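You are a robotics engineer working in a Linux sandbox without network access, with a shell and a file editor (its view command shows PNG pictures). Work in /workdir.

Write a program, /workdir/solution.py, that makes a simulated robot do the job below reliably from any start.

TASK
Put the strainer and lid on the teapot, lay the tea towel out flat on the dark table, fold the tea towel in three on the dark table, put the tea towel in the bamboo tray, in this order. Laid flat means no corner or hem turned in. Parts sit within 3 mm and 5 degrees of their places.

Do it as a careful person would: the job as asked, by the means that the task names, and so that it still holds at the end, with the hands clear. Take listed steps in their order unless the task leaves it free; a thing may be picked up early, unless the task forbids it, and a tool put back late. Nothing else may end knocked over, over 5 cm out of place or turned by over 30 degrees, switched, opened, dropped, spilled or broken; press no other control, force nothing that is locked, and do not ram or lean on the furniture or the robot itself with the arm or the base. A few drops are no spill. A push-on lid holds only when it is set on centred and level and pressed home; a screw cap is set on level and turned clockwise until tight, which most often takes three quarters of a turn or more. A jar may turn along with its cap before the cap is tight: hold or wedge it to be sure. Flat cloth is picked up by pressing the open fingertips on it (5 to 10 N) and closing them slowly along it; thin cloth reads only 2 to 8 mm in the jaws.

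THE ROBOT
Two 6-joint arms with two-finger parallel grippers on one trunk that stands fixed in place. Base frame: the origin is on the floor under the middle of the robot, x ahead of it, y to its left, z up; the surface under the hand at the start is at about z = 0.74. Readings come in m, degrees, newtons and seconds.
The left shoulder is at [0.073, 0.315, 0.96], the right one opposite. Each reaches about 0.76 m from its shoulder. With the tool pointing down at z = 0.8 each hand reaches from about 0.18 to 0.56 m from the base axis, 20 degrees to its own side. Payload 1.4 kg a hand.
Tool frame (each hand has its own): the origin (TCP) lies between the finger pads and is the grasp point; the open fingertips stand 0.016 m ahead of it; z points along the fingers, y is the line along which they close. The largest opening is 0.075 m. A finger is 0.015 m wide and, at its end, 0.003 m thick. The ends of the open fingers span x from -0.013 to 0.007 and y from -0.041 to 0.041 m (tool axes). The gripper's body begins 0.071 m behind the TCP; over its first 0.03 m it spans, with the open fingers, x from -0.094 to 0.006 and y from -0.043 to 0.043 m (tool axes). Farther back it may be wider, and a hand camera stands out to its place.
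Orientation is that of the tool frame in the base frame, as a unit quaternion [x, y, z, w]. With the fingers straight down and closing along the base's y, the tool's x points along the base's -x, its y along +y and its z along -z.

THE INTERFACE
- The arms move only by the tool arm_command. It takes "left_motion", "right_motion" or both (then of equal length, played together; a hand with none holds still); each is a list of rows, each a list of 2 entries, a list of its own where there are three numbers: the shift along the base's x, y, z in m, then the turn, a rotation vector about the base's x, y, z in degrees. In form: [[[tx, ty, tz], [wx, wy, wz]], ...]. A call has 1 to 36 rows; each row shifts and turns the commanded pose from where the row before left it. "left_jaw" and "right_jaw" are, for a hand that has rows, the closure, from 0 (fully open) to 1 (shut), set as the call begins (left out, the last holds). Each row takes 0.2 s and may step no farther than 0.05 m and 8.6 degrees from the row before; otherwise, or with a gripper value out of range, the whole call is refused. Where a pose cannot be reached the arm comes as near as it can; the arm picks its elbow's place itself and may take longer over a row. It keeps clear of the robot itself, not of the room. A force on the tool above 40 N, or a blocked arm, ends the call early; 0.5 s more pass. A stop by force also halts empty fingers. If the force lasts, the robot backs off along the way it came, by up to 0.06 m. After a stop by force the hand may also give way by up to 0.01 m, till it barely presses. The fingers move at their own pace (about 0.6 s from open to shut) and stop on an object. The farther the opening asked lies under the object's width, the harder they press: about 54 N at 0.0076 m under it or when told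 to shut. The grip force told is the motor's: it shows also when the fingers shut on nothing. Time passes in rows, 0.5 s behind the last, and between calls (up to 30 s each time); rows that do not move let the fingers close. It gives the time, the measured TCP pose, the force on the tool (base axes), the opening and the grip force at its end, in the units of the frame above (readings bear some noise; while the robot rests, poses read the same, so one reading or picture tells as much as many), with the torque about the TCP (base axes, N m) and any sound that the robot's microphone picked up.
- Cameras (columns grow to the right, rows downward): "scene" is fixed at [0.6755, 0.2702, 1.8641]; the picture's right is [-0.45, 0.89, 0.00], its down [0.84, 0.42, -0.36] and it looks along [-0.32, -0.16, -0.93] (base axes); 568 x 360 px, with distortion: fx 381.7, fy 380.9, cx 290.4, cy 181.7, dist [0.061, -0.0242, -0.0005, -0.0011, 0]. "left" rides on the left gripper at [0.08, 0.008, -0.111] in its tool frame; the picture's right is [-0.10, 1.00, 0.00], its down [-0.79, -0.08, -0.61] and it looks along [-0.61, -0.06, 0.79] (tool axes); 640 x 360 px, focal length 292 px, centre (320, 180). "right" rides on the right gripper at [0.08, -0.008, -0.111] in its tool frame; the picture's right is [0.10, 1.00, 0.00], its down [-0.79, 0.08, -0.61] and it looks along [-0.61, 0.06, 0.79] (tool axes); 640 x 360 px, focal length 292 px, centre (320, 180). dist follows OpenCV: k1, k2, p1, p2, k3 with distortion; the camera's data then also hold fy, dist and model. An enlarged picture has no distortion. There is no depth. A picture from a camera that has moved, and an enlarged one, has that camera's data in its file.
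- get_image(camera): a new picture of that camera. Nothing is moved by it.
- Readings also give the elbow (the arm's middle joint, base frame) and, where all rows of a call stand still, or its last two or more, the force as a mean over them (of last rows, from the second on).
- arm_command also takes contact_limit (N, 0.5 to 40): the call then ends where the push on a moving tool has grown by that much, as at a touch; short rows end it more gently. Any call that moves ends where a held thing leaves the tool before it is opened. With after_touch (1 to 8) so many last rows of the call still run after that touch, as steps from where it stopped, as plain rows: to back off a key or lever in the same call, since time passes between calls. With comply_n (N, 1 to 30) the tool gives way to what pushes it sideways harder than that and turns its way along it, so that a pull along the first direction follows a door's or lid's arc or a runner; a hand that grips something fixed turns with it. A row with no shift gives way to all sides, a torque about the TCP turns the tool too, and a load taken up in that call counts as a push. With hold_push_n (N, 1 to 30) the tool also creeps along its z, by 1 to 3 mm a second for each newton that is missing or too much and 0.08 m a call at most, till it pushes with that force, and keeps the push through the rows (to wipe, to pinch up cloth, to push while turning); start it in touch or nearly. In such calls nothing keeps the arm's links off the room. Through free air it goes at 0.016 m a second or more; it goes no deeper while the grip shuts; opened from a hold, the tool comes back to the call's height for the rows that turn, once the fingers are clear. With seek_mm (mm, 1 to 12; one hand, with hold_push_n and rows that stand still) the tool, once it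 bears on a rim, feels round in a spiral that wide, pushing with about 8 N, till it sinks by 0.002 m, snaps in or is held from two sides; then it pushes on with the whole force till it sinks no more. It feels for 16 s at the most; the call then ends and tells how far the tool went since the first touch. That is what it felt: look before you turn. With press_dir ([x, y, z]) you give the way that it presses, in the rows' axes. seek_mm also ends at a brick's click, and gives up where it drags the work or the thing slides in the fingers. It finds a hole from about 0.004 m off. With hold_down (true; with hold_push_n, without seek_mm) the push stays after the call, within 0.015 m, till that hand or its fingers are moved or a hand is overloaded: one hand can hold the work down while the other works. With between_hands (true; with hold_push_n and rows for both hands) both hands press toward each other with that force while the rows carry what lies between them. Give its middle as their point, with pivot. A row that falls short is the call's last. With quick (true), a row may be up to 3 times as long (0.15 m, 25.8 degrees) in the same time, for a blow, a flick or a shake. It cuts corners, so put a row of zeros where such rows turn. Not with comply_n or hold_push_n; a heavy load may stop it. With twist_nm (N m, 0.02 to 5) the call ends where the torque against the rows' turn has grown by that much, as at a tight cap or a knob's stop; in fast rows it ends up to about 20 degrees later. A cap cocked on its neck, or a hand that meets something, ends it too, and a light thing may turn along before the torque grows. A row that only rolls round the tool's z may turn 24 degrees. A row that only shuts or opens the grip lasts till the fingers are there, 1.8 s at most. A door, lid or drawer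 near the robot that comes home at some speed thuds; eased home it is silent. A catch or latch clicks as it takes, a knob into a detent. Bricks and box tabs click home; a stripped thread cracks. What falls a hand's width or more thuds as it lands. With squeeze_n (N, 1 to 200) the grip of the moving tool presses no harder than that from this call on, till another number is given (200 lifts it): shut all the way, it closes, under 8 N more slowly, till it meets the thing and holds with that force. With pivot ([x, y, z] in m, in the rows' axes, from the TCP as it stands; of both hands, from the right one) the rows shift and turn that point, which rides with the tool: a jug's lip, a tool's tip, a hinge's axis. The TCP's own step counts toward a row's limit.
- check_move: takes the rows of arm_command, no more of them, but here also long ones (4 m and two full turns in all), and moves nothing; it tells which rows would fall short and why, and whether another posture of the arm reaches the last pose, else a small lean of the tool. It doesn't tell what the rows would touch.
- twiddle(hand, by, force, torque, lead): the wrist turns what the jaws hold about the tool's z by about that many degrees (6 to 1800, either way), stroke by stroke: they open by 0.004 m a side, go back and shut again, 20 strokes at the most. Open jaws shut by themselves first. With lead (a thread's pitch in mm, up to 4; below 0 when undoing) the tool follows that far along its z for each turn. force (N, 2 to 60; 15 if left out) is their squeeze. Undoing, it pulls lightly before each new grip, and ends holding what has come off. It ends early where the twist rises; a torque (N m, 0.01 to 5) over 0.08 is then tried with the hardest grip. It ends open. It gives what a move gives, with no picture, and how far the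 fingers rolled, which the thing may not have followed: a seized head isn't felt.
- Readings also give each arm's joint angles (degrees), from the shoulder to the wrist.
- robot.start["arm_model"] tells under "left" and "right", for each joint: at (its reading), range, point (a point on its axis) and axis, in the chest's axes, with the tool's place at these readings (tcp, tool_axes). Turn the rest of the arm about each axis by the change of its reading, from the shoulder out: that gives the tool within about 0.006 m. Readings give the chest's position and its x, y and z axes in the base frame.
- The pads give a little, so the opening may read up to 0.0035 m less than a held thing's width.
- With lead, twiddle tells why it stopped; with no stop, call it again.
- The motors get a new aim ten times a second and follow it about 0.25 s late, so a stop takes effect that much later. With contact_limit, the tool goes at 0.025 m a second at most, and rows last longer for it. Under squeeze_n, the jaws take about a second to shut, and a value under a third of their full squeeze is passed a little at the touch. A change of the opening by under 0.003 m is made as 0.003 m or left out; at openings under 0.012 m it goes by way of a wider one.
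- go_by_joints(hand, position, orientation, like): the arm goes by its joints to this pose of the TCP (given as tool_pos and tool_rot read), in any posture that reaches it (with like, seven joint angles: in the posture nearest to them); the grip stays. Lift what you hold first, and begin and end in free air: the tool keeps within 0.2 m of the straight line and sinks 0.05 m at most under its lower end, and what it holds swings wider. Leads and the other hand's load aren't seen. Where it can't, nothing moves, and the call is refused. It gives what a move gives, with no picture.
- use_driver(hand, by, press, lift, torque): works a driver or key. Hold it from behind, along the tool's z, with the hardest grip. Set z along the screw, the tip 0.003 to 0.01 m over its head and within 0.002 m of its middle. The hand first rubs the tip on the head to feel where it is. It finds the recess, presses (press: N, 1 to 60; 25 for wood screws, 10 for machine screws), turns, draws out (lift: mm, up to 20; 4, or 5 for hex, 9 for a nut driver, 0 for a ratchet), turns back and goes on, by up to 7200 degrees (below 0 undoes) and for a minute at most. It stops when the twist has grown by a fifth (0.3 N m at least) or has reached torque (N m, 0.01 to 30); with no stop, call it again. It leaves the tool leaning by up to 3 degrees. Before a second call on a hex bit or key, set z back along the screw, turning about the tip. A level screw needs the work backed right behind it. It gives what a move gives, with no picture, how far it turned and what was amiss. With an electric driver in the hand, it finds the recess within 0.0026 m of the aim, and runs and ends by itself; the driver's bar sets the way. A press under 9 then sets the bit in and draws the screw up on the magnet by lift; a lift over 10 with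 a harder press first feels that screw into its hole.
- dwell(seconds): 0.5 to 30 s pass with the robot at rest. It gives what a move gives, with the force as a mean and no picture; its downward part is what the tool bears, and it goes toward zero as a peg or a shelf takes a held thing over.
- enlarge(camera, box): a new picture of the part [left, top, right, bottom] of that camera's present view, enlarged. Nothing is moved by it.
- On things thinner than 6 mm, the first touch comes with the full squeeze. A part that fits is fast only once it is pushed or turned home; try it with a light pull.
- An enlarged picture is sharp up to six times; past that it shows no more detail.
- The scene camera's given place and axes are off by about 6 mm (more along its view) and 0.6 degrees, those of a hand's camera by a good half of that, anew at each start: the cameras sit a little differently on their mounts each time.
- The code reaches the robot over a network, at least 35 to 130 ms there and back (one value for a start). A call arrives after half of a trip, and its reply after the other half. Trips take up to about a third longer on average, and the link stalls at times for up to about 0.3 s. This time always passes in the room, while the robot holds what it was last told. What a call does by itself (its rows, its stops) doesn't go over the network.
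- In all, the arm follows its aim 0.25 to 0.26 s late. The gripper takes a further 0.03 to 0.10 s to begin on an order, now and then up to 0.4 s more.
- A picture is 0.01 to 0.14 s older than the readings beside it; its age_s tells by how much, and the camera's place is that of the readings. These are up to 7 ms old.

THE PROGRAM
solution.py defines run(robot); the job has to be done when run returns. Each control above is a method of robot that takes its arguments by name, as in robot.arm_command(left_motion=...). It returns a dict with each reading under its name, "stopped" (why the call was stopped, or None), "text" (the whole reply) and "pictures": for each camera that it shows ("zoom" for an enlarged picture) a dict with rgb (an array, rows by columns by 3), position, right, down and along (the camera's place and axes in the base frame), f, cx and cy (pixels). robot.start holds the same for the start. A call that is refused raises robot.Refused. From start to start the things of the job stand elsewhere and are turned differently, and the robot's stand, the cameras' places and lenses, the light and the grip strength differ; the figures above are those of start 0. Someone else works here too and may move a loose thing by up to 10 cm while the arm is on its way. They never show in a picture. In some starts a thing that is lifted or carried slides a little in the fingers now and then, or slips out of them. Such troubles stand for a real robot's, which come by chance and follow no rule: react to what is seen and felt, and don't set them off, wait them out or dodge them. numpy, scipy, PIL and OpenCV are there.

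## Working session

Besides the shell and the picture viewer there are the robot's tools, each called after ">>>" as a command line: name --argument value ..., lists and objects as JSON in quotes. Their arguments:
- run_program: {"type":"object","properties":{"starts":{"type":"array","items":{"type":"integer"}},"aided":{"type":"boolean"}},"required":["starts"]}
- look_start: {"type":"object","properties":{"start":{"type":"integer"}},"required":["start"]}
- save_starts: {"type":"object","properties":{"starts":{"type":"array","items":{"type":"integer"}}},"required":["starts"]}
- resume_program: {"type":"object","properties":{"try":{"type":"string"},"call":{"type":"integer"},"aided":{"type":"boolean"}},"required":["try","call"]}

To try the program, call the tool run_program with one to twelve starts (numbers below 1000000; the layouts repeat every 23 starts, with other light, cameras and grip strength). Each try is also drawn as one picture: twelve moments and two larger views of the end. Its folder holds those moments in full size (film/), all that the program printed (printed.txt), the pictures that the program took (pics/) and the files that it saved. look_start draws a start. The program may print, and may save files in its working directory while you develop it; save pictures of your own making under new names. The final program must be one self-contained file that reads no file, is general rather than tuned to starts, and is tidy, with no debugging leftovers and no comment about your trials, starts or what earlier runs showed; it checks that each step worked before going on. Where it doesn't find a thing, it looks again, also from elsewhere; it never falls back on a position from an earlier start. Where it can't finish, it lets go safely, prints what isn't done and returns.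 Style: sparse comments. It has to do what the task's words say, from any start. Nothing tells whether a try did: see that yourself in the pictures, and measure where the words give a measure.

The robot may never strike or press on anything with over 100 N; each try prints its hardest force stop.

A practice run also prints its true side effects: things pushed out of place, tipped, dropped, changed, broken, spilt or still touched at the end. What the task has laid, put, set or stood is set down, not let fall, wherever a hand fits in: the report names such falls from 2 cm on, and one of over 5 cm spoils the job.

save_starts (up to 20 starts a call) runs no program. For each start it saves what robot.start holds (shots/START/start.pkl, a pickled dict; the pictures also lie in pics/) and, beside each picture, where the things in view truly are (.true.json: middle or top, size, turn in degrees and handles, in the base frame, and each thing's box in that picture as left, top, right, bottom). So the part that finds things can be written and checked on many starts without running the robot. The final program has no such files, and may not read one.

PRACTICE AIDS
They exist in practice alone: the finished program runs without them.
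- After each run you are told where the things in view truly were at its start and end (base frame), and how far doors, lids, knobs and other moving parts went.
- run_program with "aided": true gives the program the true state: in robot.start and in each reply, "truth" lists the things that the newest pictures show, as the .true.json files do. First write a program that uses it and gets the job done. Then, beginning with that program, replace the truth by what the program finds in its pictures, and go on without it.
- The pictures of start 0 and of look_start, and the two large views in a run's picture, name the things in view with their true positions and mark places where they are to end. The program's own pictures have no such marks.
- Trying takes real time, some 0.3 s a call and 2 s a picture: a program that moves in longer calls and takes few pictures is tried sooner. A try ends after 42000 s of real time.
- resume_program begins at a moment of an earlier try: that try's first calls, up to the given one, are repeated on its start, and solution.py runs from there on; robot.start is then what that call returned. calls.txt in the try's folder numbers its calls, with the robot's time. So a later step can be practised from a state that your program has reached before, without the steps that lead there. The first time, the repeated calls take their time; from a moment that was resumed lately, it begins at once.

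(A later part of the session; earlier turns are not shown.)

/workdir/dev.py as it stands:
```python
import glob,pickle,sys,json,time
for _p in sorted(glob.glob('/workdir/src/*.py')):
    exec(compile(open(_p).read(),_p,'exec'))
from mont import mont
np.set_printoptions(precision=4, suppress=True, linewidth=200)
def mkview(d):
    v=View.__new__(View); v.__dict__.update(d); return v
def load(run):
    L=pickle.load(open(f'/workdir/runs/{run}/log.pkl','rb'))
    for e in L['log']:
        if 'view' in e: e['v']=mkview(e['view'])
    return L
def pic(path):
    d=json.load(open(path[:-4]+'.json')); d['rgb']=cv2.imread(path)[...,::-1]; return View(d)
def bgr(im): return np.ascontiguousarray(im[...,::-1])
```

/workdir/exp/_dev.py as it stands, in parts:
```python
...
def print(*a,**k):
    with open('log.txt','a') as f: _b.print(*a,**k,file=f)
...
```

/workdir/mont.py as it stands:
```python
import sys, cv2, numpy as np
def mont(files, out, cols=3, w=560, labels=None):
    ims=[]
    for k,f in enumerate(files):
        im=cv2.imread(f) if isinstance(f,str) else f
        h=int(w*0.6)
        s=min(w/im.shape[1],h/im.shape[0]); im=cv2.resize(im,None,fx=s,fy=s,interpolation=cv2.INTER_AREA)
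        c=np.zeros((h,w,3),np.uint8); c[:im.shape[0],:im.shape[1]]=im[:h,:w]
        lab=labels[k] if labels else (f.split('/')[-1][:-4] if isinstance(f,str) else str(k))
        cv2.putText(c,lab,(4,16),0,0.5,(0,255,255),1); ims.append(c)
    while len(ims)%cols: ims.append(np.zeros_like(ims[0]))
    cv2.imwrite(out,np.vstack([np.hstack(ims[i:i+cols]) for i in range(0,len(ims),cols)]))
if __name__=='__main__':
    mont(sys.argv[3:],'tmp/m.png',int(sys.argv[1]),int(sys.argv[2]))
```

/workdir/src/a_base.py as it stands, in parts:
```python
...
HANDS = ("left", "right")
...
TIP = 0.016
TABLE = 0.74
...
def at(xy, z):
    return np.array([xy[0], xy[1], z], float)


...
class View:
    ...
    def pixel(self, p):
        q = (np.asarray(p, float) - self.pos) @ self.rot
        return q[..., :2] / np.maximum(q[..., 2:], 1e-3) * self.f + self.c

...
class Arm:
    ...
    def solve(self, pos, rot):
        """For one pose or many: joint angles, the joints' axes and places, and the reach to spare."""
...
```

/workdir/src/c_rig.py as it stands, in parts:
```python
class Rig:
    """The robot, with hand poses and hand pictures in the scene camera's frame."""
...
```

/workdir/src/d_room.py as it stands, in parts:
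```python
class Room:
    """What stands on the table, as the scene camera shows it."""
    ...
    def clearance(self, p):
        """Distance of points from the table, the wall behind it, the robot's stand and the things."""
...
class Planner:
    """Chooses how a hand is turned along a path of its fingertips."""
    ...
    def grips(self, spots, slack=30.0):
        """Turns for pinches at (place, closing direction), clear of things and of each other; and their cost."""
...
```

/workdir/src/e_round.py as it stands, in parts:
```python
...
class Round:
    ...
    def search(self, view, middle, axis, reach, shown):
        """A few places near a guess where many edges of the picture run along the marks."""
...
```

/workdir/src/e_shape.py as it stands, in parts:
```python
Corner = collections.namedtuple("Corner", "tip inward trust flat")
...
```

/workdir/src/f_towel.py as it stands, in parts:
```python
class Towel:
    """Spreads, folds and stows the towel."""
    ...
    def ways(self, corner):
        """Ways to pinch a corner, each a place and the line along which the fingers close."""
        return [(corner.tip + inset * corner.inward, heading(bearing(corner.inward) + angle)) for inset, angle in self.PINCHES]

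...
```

View /workdir/tmp/m.png

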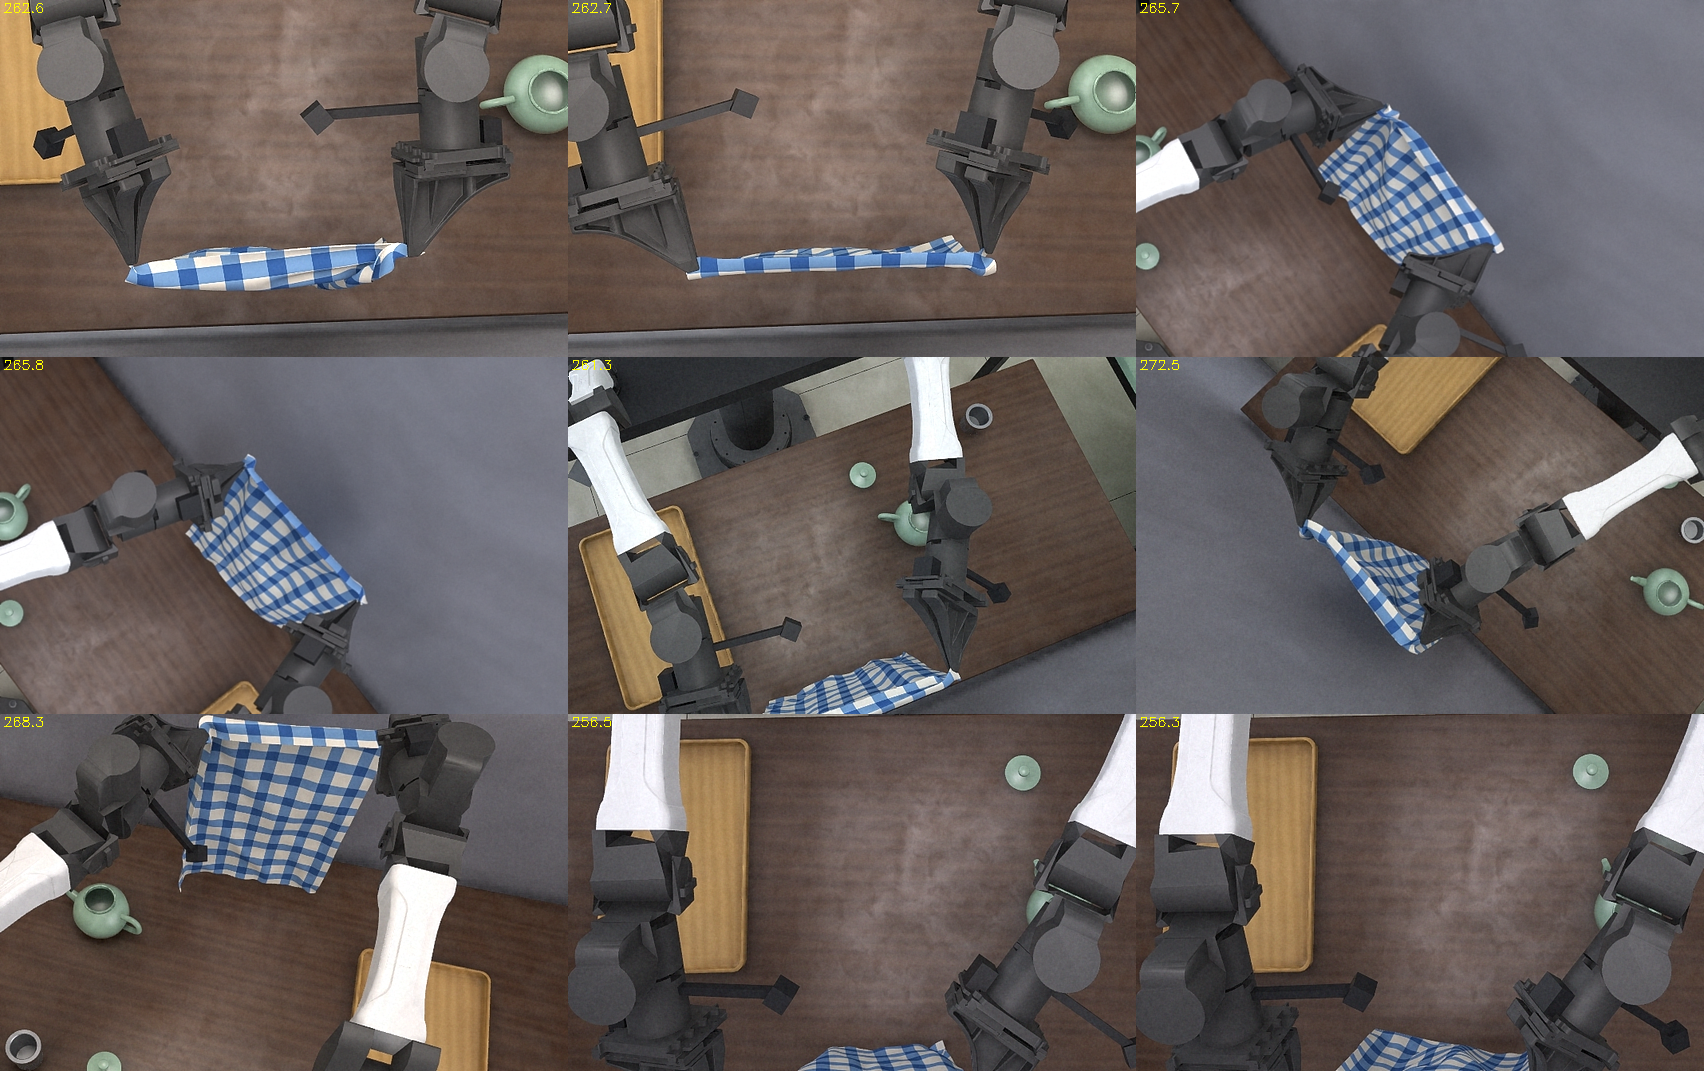

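```bash
cd /workdir && grep -n "" runs/020_start273/moves.txt | sed -n '62,76p' | cut -c1-300; grep -n "LOOK 5" -A8 runs/020_start273/log.txt | cut -c1-200; cat > t50.py <<'E'
from dev import *
L=load('020_start273'); start=dict(L['start']); start['pictures']={}
class R: pass
r=R(); r.start=start; rig=Rig(r)
e=[e for e in L['log'] if e['tag']=='look'][5]
room=Room(); room.__dict__.update(e['room']); P=Planner(rig,room); T=Towel(rig,room,P)
print(room.pot,room.pot_axis,room.parts,e['pick'],e['names'])
cs={h:Corner(*c) for h,c in e['pick'].items()}
for k in range(3):
    sp={h:T.ways(c)[k] for h,c in cs.items()}; rots,c=P.grips(sp); print(k,c)
    for h in HANDS:
        pos=at(sp[h][0],TABLE)-TIP*rots[h][:,2]; body=pos+P.BODY[:,:3]@rots[h].T
        print(h,rots[h][:,2].round(2),rots[h][:,0].round(2),(room.clearance(body)-P.BODY[:,3]).round(3), rig.arms[h].solve(pos,rots[h])[2][2:5].round(2).tolist())
print(rig.arms['left'].wrist,rig.arms['left'].link,rig.arms['left'].range)
E
python3 t50.py
```

```text
62:105 t=174 n=13 | l tip=[ 0.523 -0.091  0.753] lag=[-7. -0. -6.] z=[ 0.5 -0.1 -0.9] F=[-8. 10.  1.] w=2.2/49 | r tip=[ 0.512 -0.539  0.748] lag=[ 4.  0. -0.] z=[ 0.2 -0.4 -0.9] F=[-7.  3.  1.] w=1.9/57 
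63:106 t=175 n=1 | l tip=[ 0.526 -0.091  0.754] lag=[-10.  -0.  -7.] z=[ 0.5 -0.1 -0.9] F=[ 0. -0.  0.] w=52.5/0 | r tip=[ 0.514 -0.54   0.748] lag=[2. 1. 0.] z=[ 0.2 -0.4 -0.9] F=[ 0. -0.  0.] w=52.5/0 
64:107 t=176 n=2 | l tip=[ 0.521 -0.086  0.795] lag=[ 4. -5.  9.] z=[ 0.5 -0.1 -0.9] F=[ 7. -7. -3.] w=52.5/0 | r tip=[ 0.512 -0.54   0.793] lag=[2. 0. 5.] z=[ 0.2 -0.4 -0.9] F=[-5.  2. -2.] w=52.5/0 
65:108 t=182 n=23 | l tip=[0.189 0.534 0.963] lag=[5. 0. 5.] z=[-0.  0. -1.] F=[-1. -5. -4.] w=52.5/0 | r tip=[ 0.199 -0.536  0.966] lag=[-4.  2.  4.] z=[ 0. -0. -1.] F=[ 1. -1. -1.] w=52.5/0 
66:111 t=188 n=22 | l tip=[ 0.488 -0.066  0.85 ] lag=[ 4. -7.  8.] z=[-0.1 -0.5 -0.9] F=[-1. -0. -0.] w=37.8/0 | r tip=[ 0.295 -0.219  0.862] lag=[ 1. -2. -2.] z=[ 0.2 -0.1 -1. ] F=[-4. -1. -0.] w=37.8/0 
67:114 t=191 n=3 | l tip=[ 0.504 -0.079  0.784] lag=[-11.   5. -22.] z=[ 0.  -0.5 -0.8] F=[-11.   7.   2.] w=37.8/0 | r tip=[ 0.298 -0.22   0.764] lag=[-1. -0. -2.] z=[ 0.2 -0.1 -1. ] F=[-1. -2.  2.] w=37.8/0 
68:115 t=193 n=8 | l tip=[ 0.498 -0.079  0.76 ] lag=[-20.  18. -57.] z=[ 0.  -0.5 -0.8] F=[-12.  11.  14.] w=37.4/0 | r tip=[ 0.294 -0.221  0.737] lag=[-6. -2. -8.] z=[ 0.2 -0.1 -1. ] F=[0. 0. 1.] w=37.8/0  !!right hand out of reach, approached as far as the arm can: row 6 (row 6: the arm would meet
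69:116 t=194 n=2 | l tip=[ 0.488 -0.069  0.74 ] lag=[ 9. -9. 19.] z=[-0.  -0.5 -0.9] F=[-10.   9.  10.] w=10.9/57 | r tip=[ 0.292 -0.222  0.736] lag=[2. 1. 1.] z=[ 0.2 -0.1 -1. ] F=[2. 0. 0.] w=1.6/57 
70:118 t=196 n=11 | l tip=[ 0.463 -0.063  0.816] lag=[-97. -58. 335.] z=[-0.  -0.6 -0.8] F=[ 0. -0.  0.] w=0.0/41 | r tip=[ 0.294 -0.236  0.864] lag=[  62. -101.  289.] z=[ 0.2  0.1 -1. ] F=[ 1. -0.  0.] w=1.6/57 STOP stopped in row 4 (left hand): the held thing left the tool; the commanded pose is 
71:119 t=198 n=1 | l tip=[ 0.462 -0.063  0.815] lag=[ 1. -0.  1.] z=[-0.  -0.6 -0.8] F=[ 2. -1. -0.] w=52.5/0 
72:120 t=203 n=21 | l tip=[0.195 0.531 0.968] lag=[-1.  3. -0.] z=[ 0.  0. -1.] F=[-2. -4. -2.] w=52.5/0 
73:121 t=204 n=4 | r tip=[ 0.34  -0.268  0.762] lag=[-4. -2. -2.] z=[ 0.   0.1 -1. ] F=[ 4.  0. -1.] w=1.6/58 
74:122 t=205 n=1 | r tip=[ 0.338 -0.267  0.761] lag=[-2. -3. -1.] z=[ 0.   0.1 -1. ] F=[ 0. -1.  1.] w=52.2/0 
75:123 t=206 n=2 | r tip=[ 0.335 -0.267  0.809] lag=[3. 0. 2.] z=[ 0.   0.1 -1. ] F=[-4.  1.  0.] w=52.2/0 
76:124 t=209 n=9 | r tip=[ 0.193 -0.535  0.971] lag=[ 2.  1. -1.] z=[-0. -0. -1.] F=[-4.  7. -5.] w=52.2/0 
37:LOOK 5 t=182 real=2073 call=110 area=0.069 box=[0.491 0.246] faults=None 
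38-    truth [[0.497, -0.536, 0.756], [0.302, -0.346, 0.741], [0.484, -0.042, 0.764], [0.27, -0.2, 0.754]] open 0.59 top 0.771
39-   choose -> {'l': (array([ 0.49, -0.06]), 0.8, False), 'r': (array([ 0.28, -0.22]), 1.0, True)} t 181.5
40-    SHUT l z=0.760 F=14 lean=32 open=37 w=10.9 (0, 'B', False)
41-    SHUT r z=0.737 F=1 lean=10 open=38 w=1.6 (0, 'B', True)
42-   put_down -> None t 206.3
43-LOOK 6 t=209 real=2330 call=126 area=0.066 box=[0.489 0.201] faults=None 
44-    truth [[0.464, -0.531, 0.754], [0.298, -0.345, 0.741], [0.41, -0.038, 0.749], [0.295, -0.271, 0.766]] open 0.56 top 0.779
45-   choose -> {'l': (array([ 0.42, -0.06]), 1.0, True), 'r': (array([ 0.5 , -0.53]), 0.8, False)} t 208.8
[0.4029 0.0069] [-0.939   0.3439] {'strainer': array([0.534, 0.19 , 0.8  ]), 'lid': array([0.3176, 0.2617, 0.775 ])} {'left': (array([ 0.489, -0.059]), array([ 0.1875, -0.9823]), 0.8, False), 'right': (array([ 0.2819, -0.2181]), array([ 0.9847, -0.1741]), np.float64(1.0), True)} {'left': ['B', np.str_('T'), np.str_('Q'), np.str_('R')], 'right': ['B', np.str_('T'), np.str_('P'), np.str_('D')]}
0 6.947906819095369
left [ 0.13 -0.48 -0.87] [-0.22  0.84 -0.5 ] [ 0.071  0.076  0.034  0.04  -0.003  0.013  0.018  0.023 -0.003  0.015  0.028  0.069] [[0.27, 0.14, 1.07], [0.45, -0.0, 0.99], [0.48, -0.02, 0.92]]
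right [ 0.34 -0.06 -0.94] [-0.93  0.16 -0.34] [0.109 0.109 0.095 0.095 0.081 0.081 0.043 0.043 0.019 0.07  0.108 0.104] [[0.14, -0.27, 1.22], [0.26, -0.22, 1.0], [0.28, -0.22, 0.93]]
1 14.04649153787711
left [-0.04 -0.5  -0.87] [ 0.08  0.86 -0.5 ] [ 0.061  0.079  0.024  0.048 -0.004  0.03   0.006  0.029  0.039  0.032  0.028  0.071] [[0.28, 0.14, 1.04], [0.48, -0.01, 0.99], [0.5, -0.02, 0.92]]
right [-0. -0. -1.] [ 0.09  1.   -0.  ] [0.086 0.086 0.086 0.086 0.086 0.086 0.039 0.039 0.106 0.131 0.101 0.12 ] [[0.16, -0.28, 1.21], [0.29, -0.26, 1.0], [0.29, -0.26, 0.92]]
2 4.040626916577137
left [ 0.09 -0.49 -0.87] [-0.15  0.85 -0.5 ] [0.079 0.086 0.04  0.05  0.004 0.022 0.027 0.035 0.002 0.019 0.03  0.071] [[0.27, 0.14, 1.05], [0.46, -0.02, 0.99], [0.48, -0.03, 0.92]]
right [ 0.34 -0.06 -0.94] [-0.93  0.16 -0.34] [0.109 0.109 0.095 0.095 0.081 0.081 0.043 0.043 0.031 0.082 0.108 0.116] [[0.15, -0.27, 1.21], [0.27, -0.23, 1.0], [0.29, -0.22, 0.93]]
[-0.044  -0.     -0.1663] 0.0739702161615142 [[-148.  173.]
 [ -88.  118.]
 [-180.  175.]
 [ -88.   88.]
 [   2.  178.]
 [-118.  118.]]
```

```bash
cd /workdir && for s in 231 235 245 249; do echo == $s; grep -v "find" runs/019_start$s/log.txt | cut -c1-250 | head -8; ls runs/019_start$s/pics/*.png | wc -l; done; ls runs/019_start231/ runs/019_start231/pics | head -60 | tr '\n' ' '
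```

```text
== 231
    SHUT l z=0.794 F=2 lean=38 open=75 w=56.9 
   take -> [0.4827 0.1858 0.7984] t 29.9
   align MISHAP t 32.2
   put_on MISHAP t 32.2
   survey -> None t 37.0
     {'strainer': array([0.232, 0.18 , 0.8  ]), 'lid': array([0.3217, 0.1621, 0.775 ])} [0.6344 0.1461]
   TEA survey t 37.0 ('apot', [0.631, 0.135, 0.778], 0) ('iner', [0.416, 0.206, 0.767], 84) (' lid', [0.316, 0.149, 0.757], 0)
   take MISHAP t 46.0
50
== 235
   take MISHAP t 28.0
   put_on MISHAP t 28.0
   survey -> None t 29.9
     {'strainer': array([0.438, 0.492, 0.8  ]), 'lid': array([0.2939, 0.2151, 0.775 ])} [0.4412 0.3484]
   TEA survey t 29.9 ('apot', [0.444, 0.345, 0.778], 0) ('iner', [0.439, 0.485, 0.77], 0) (' lid', [0.297, 0.207, 0.757], 0)
    SHUT l z=0.793 F=-1 lean=0 open=75 w=55.4 
   take -> [0.4362 0.4892 0.8018] t 41.4
   align MISHAP t 44.4
46
== 245
    SHUT l z=0.795 F=1 lean=30 open=75 w=56.3 
   take -> [0.3168 0.1452 0.8011] t 31.7
   align MISHAP t 34.5
   put_on MISHAP t 34.5
   survey -> None t 38.9
     {'strainer': array([0.72, 0.51, 0.8 ]), 'lid': array([0.3262, 0.0099, 0.775 ])} [0.6089 0.0848]
   TEA survey t 38.9 ('apot', [0.602, 0.08, 0.778], 0) ('iner', [0.365, 0.061, 0.767], 84) (' lid', [0.32, 0.002, 0.757], 0)
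   move_aside -> None t 38.9
46
== 249
    SHUT l z=0.782 F=-2 lean=0 open=75 w=0.0 
   take MISHAP t 37.4
   put_on MISHAP t 37.4
   survey -> None t 39.5
     {'strainer': array([0.318, 0.454, 0.8  ]), 'lid': array([0.2035, 0.2608, 0.775 ])} [0.4148 0.4201]
   TEA survey t 39.5 ('apot', [0.418, 0.429, 0.778], 0) ('iner', [0.319, 0.464, 0.77], 0) (' lid', [0.207, 0.267, 0.757], 0)
    SHUT l z=0.792 F=0 lean=0 open=75 w=55.4 
   take -> [0.3155 0.4561 0.7989] t 48.4
48
runs/019_start231/: calls.txt film film.png log.pkl log.txt moves.txt pics printed.txt solution.py  runs/019_start231/pics: 000_left.json 000_left.png 000_right.json 000_right.png 000_scene.json 000_scene.png 002_scene.json 002_scene.png 003_zoom.json 003_zoom.png 004_zoom.json 004_zoom.png 005_zoom.json 005_zoom.png 006_zoom.json 006_zoom.png 007_zoom.json 007_zoom.png 008_zoom.json 008_zoom.png 010_left.json 010_left.png 011_right.json 011_right.png 014_left.json 014_left.png 015_right.json 015_right.png 017_left.json 017_left.png 018_right.json 018_right.png 022_left.json 022_left.png 023_zoom.json 023_zoom.png 025_zoom.json 025_zoom.png 029_left.json 029_left.png 032_scene.json 032_scene.png 033_scene.json 033_scene.png 036_left.json 036_left.png 037_zoom.json 037_zoom.png 
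```

```bash
cd /workdir && cat > t51.py <<'E'
from dev import *
import re,os
rows=[]
for s in (231,235,245,249):
    d=f'runs/019_start{s}'; T=[l for l in open(d+'/log.txt') if 'TEA' in l][-1]; p=np.array(eval(re.search(r"\('iner', (\[.*?\]), (\d+)",T)[1])); print(s,T.strip())
    fs=sorted(glob.glob(d+'/pics/*.png')); sc=[f for f in fs if 'scene' in f][-1]; v=pic(sc); px=v.pixel(p).astype(int)
    ims=[cv2.resize(bgr(v.rgb[max(0,px[1]-30):px[1]+30,max(0,px[0]-48):px[0]+48]),(400,250),interpolation=cv2.INTER_CUBIC)]
    near=[f for f in fs[-22:] if 'scene' not in f and abs(pic(f).pixel(p)-[320,180]).max()<330][-3:]
    ims+=[cv2.resize(cv2.imread(f),(444,250)) for f in near]; ims+=[0*ims[-1][:,:1].repeat(444,1)]*(4-len(ims)); rows.append(np.hstack(ims)); print(near)
cv2.imwrite('tmp/m.png',np.vstack(rows))
E
python3 t51.py; grep -n "" runs/019_start231/moves.txt | sed -n '8,16p' | cut -c1-250; tail -5 runs/019_start231/printed.txt
```

```text
231 TEA survey t 115.9 ('apot', [0.631, 0.135, 0.778], 0) ('iner', [0.416, 0.206, 0.767], 84) (' lid', [0.316, 0.149, 0.757], 0)
[]
235 TEA survey t 87.6 ('apot', [0.444, 0.345, 0.778], 0) ('iner', [0.427, 0.511, 0.767], 84) (' lid', [0.297, 0.207, 0.757], 0)
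['runs/019_start235/pics/043_left.png', 'runs/019_start235/pics/081_left.png', 'runs/019_start235/pics/082_zoom.png']
245 TEA survey t 84.6 ('apot', [0.602, 0.08, 0.778], 0) ('iner', [0.365, 0.061, 0.767], 84) (' lid', [0.32, 0.002, 0.757], 0)
[]
249 TEA survey t 86.4 ('apot', [0.418, 0.429, 0.778], 0) ('iner', [0.428, 0.428, 0.833], 44) (' lid', [0.207, 0.267, 0.757], 0)
['runs/019_start249/pics/079_zoom.png', 'runs/019_start249/pics/086_left.png', 'runs/019_start249/pics/087_zoom.png']
8:24 t=30 n=3 | l tip=[0.483 0.186 0.792] lag=[ 2. -0.  3.] z=[ 0.6 -0.2 -0.8] F=[-0. -0.  1.] w=56.9/28 
9:25 t=32 n=9 | l tip=[0.548 0.168 0.891] lag=[ 87. -21. -10.] z=[ 0.6 -0.2 -0.8] F=[-2.  1.  2.] w=26.9/0 STOP stopped in row 6 (left hand): the held thing left the tool; the commanded pose is now the measured one
10:27 t=37 n=14 | l tip=[0.195 0.533 0.969] lag=[-0.  1.  1.] z=[-0.  0. -1.] F=[2. 1. 1.] w=0.8/0 
11:30 t=43 n=25 | l tip=[0.232 0.178 0.843] lag=[-1.  0. -2.] z=[-0.3 -0.5 -0.8] F=[-5. -2.  0.] w=74.9/0 
12:33 t=46 n=2 | l tip=[0.23  0.176 0.881] lag=[ 2. -1.  3.] z=[-0.3 -0.5 -0.8] F=[-2.  0. -3.] w=74.9/0 
13:34 t=52 n=29 | l tip=[0.229 0.683 0.968] lag=[1. 1. 1.] z=[ 0.   0.1 -1. ] F=[ -5. -13.  -6.] w=74.9/0 | r tip=[ 0.23  -0.682  0.969] lag=[ 0. -6.  3.] z=[-0.1 -0.2 -1. ] F=[-3.  7. -2.] w=74.9/0  !!right hand out of reach, approached as far as th
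14:37 t=57 n=17 | l tip=[0.635 0.147 0.868] lag=[ 1. -2. -1.] z=[ 0.6 -0.2 -0.8] F=[-4.  1.  2.] w=74.9/0 
15:40 t=60 n=3 | l tip=[0.622 0.15  0.819] lag=[-1. -1.  5.] z=[ 0.6 -0.2 -0.8] F=[12. -4. -1.] w=74.9/0 
16:42 t=62 n=1 | l tip=[0.612 0.152 0.823] lag=[0. 1. 5.] z=[ 0.6 -0.2 -0.8] F=[ 6. -1.  0.] w=74.9/0 
```

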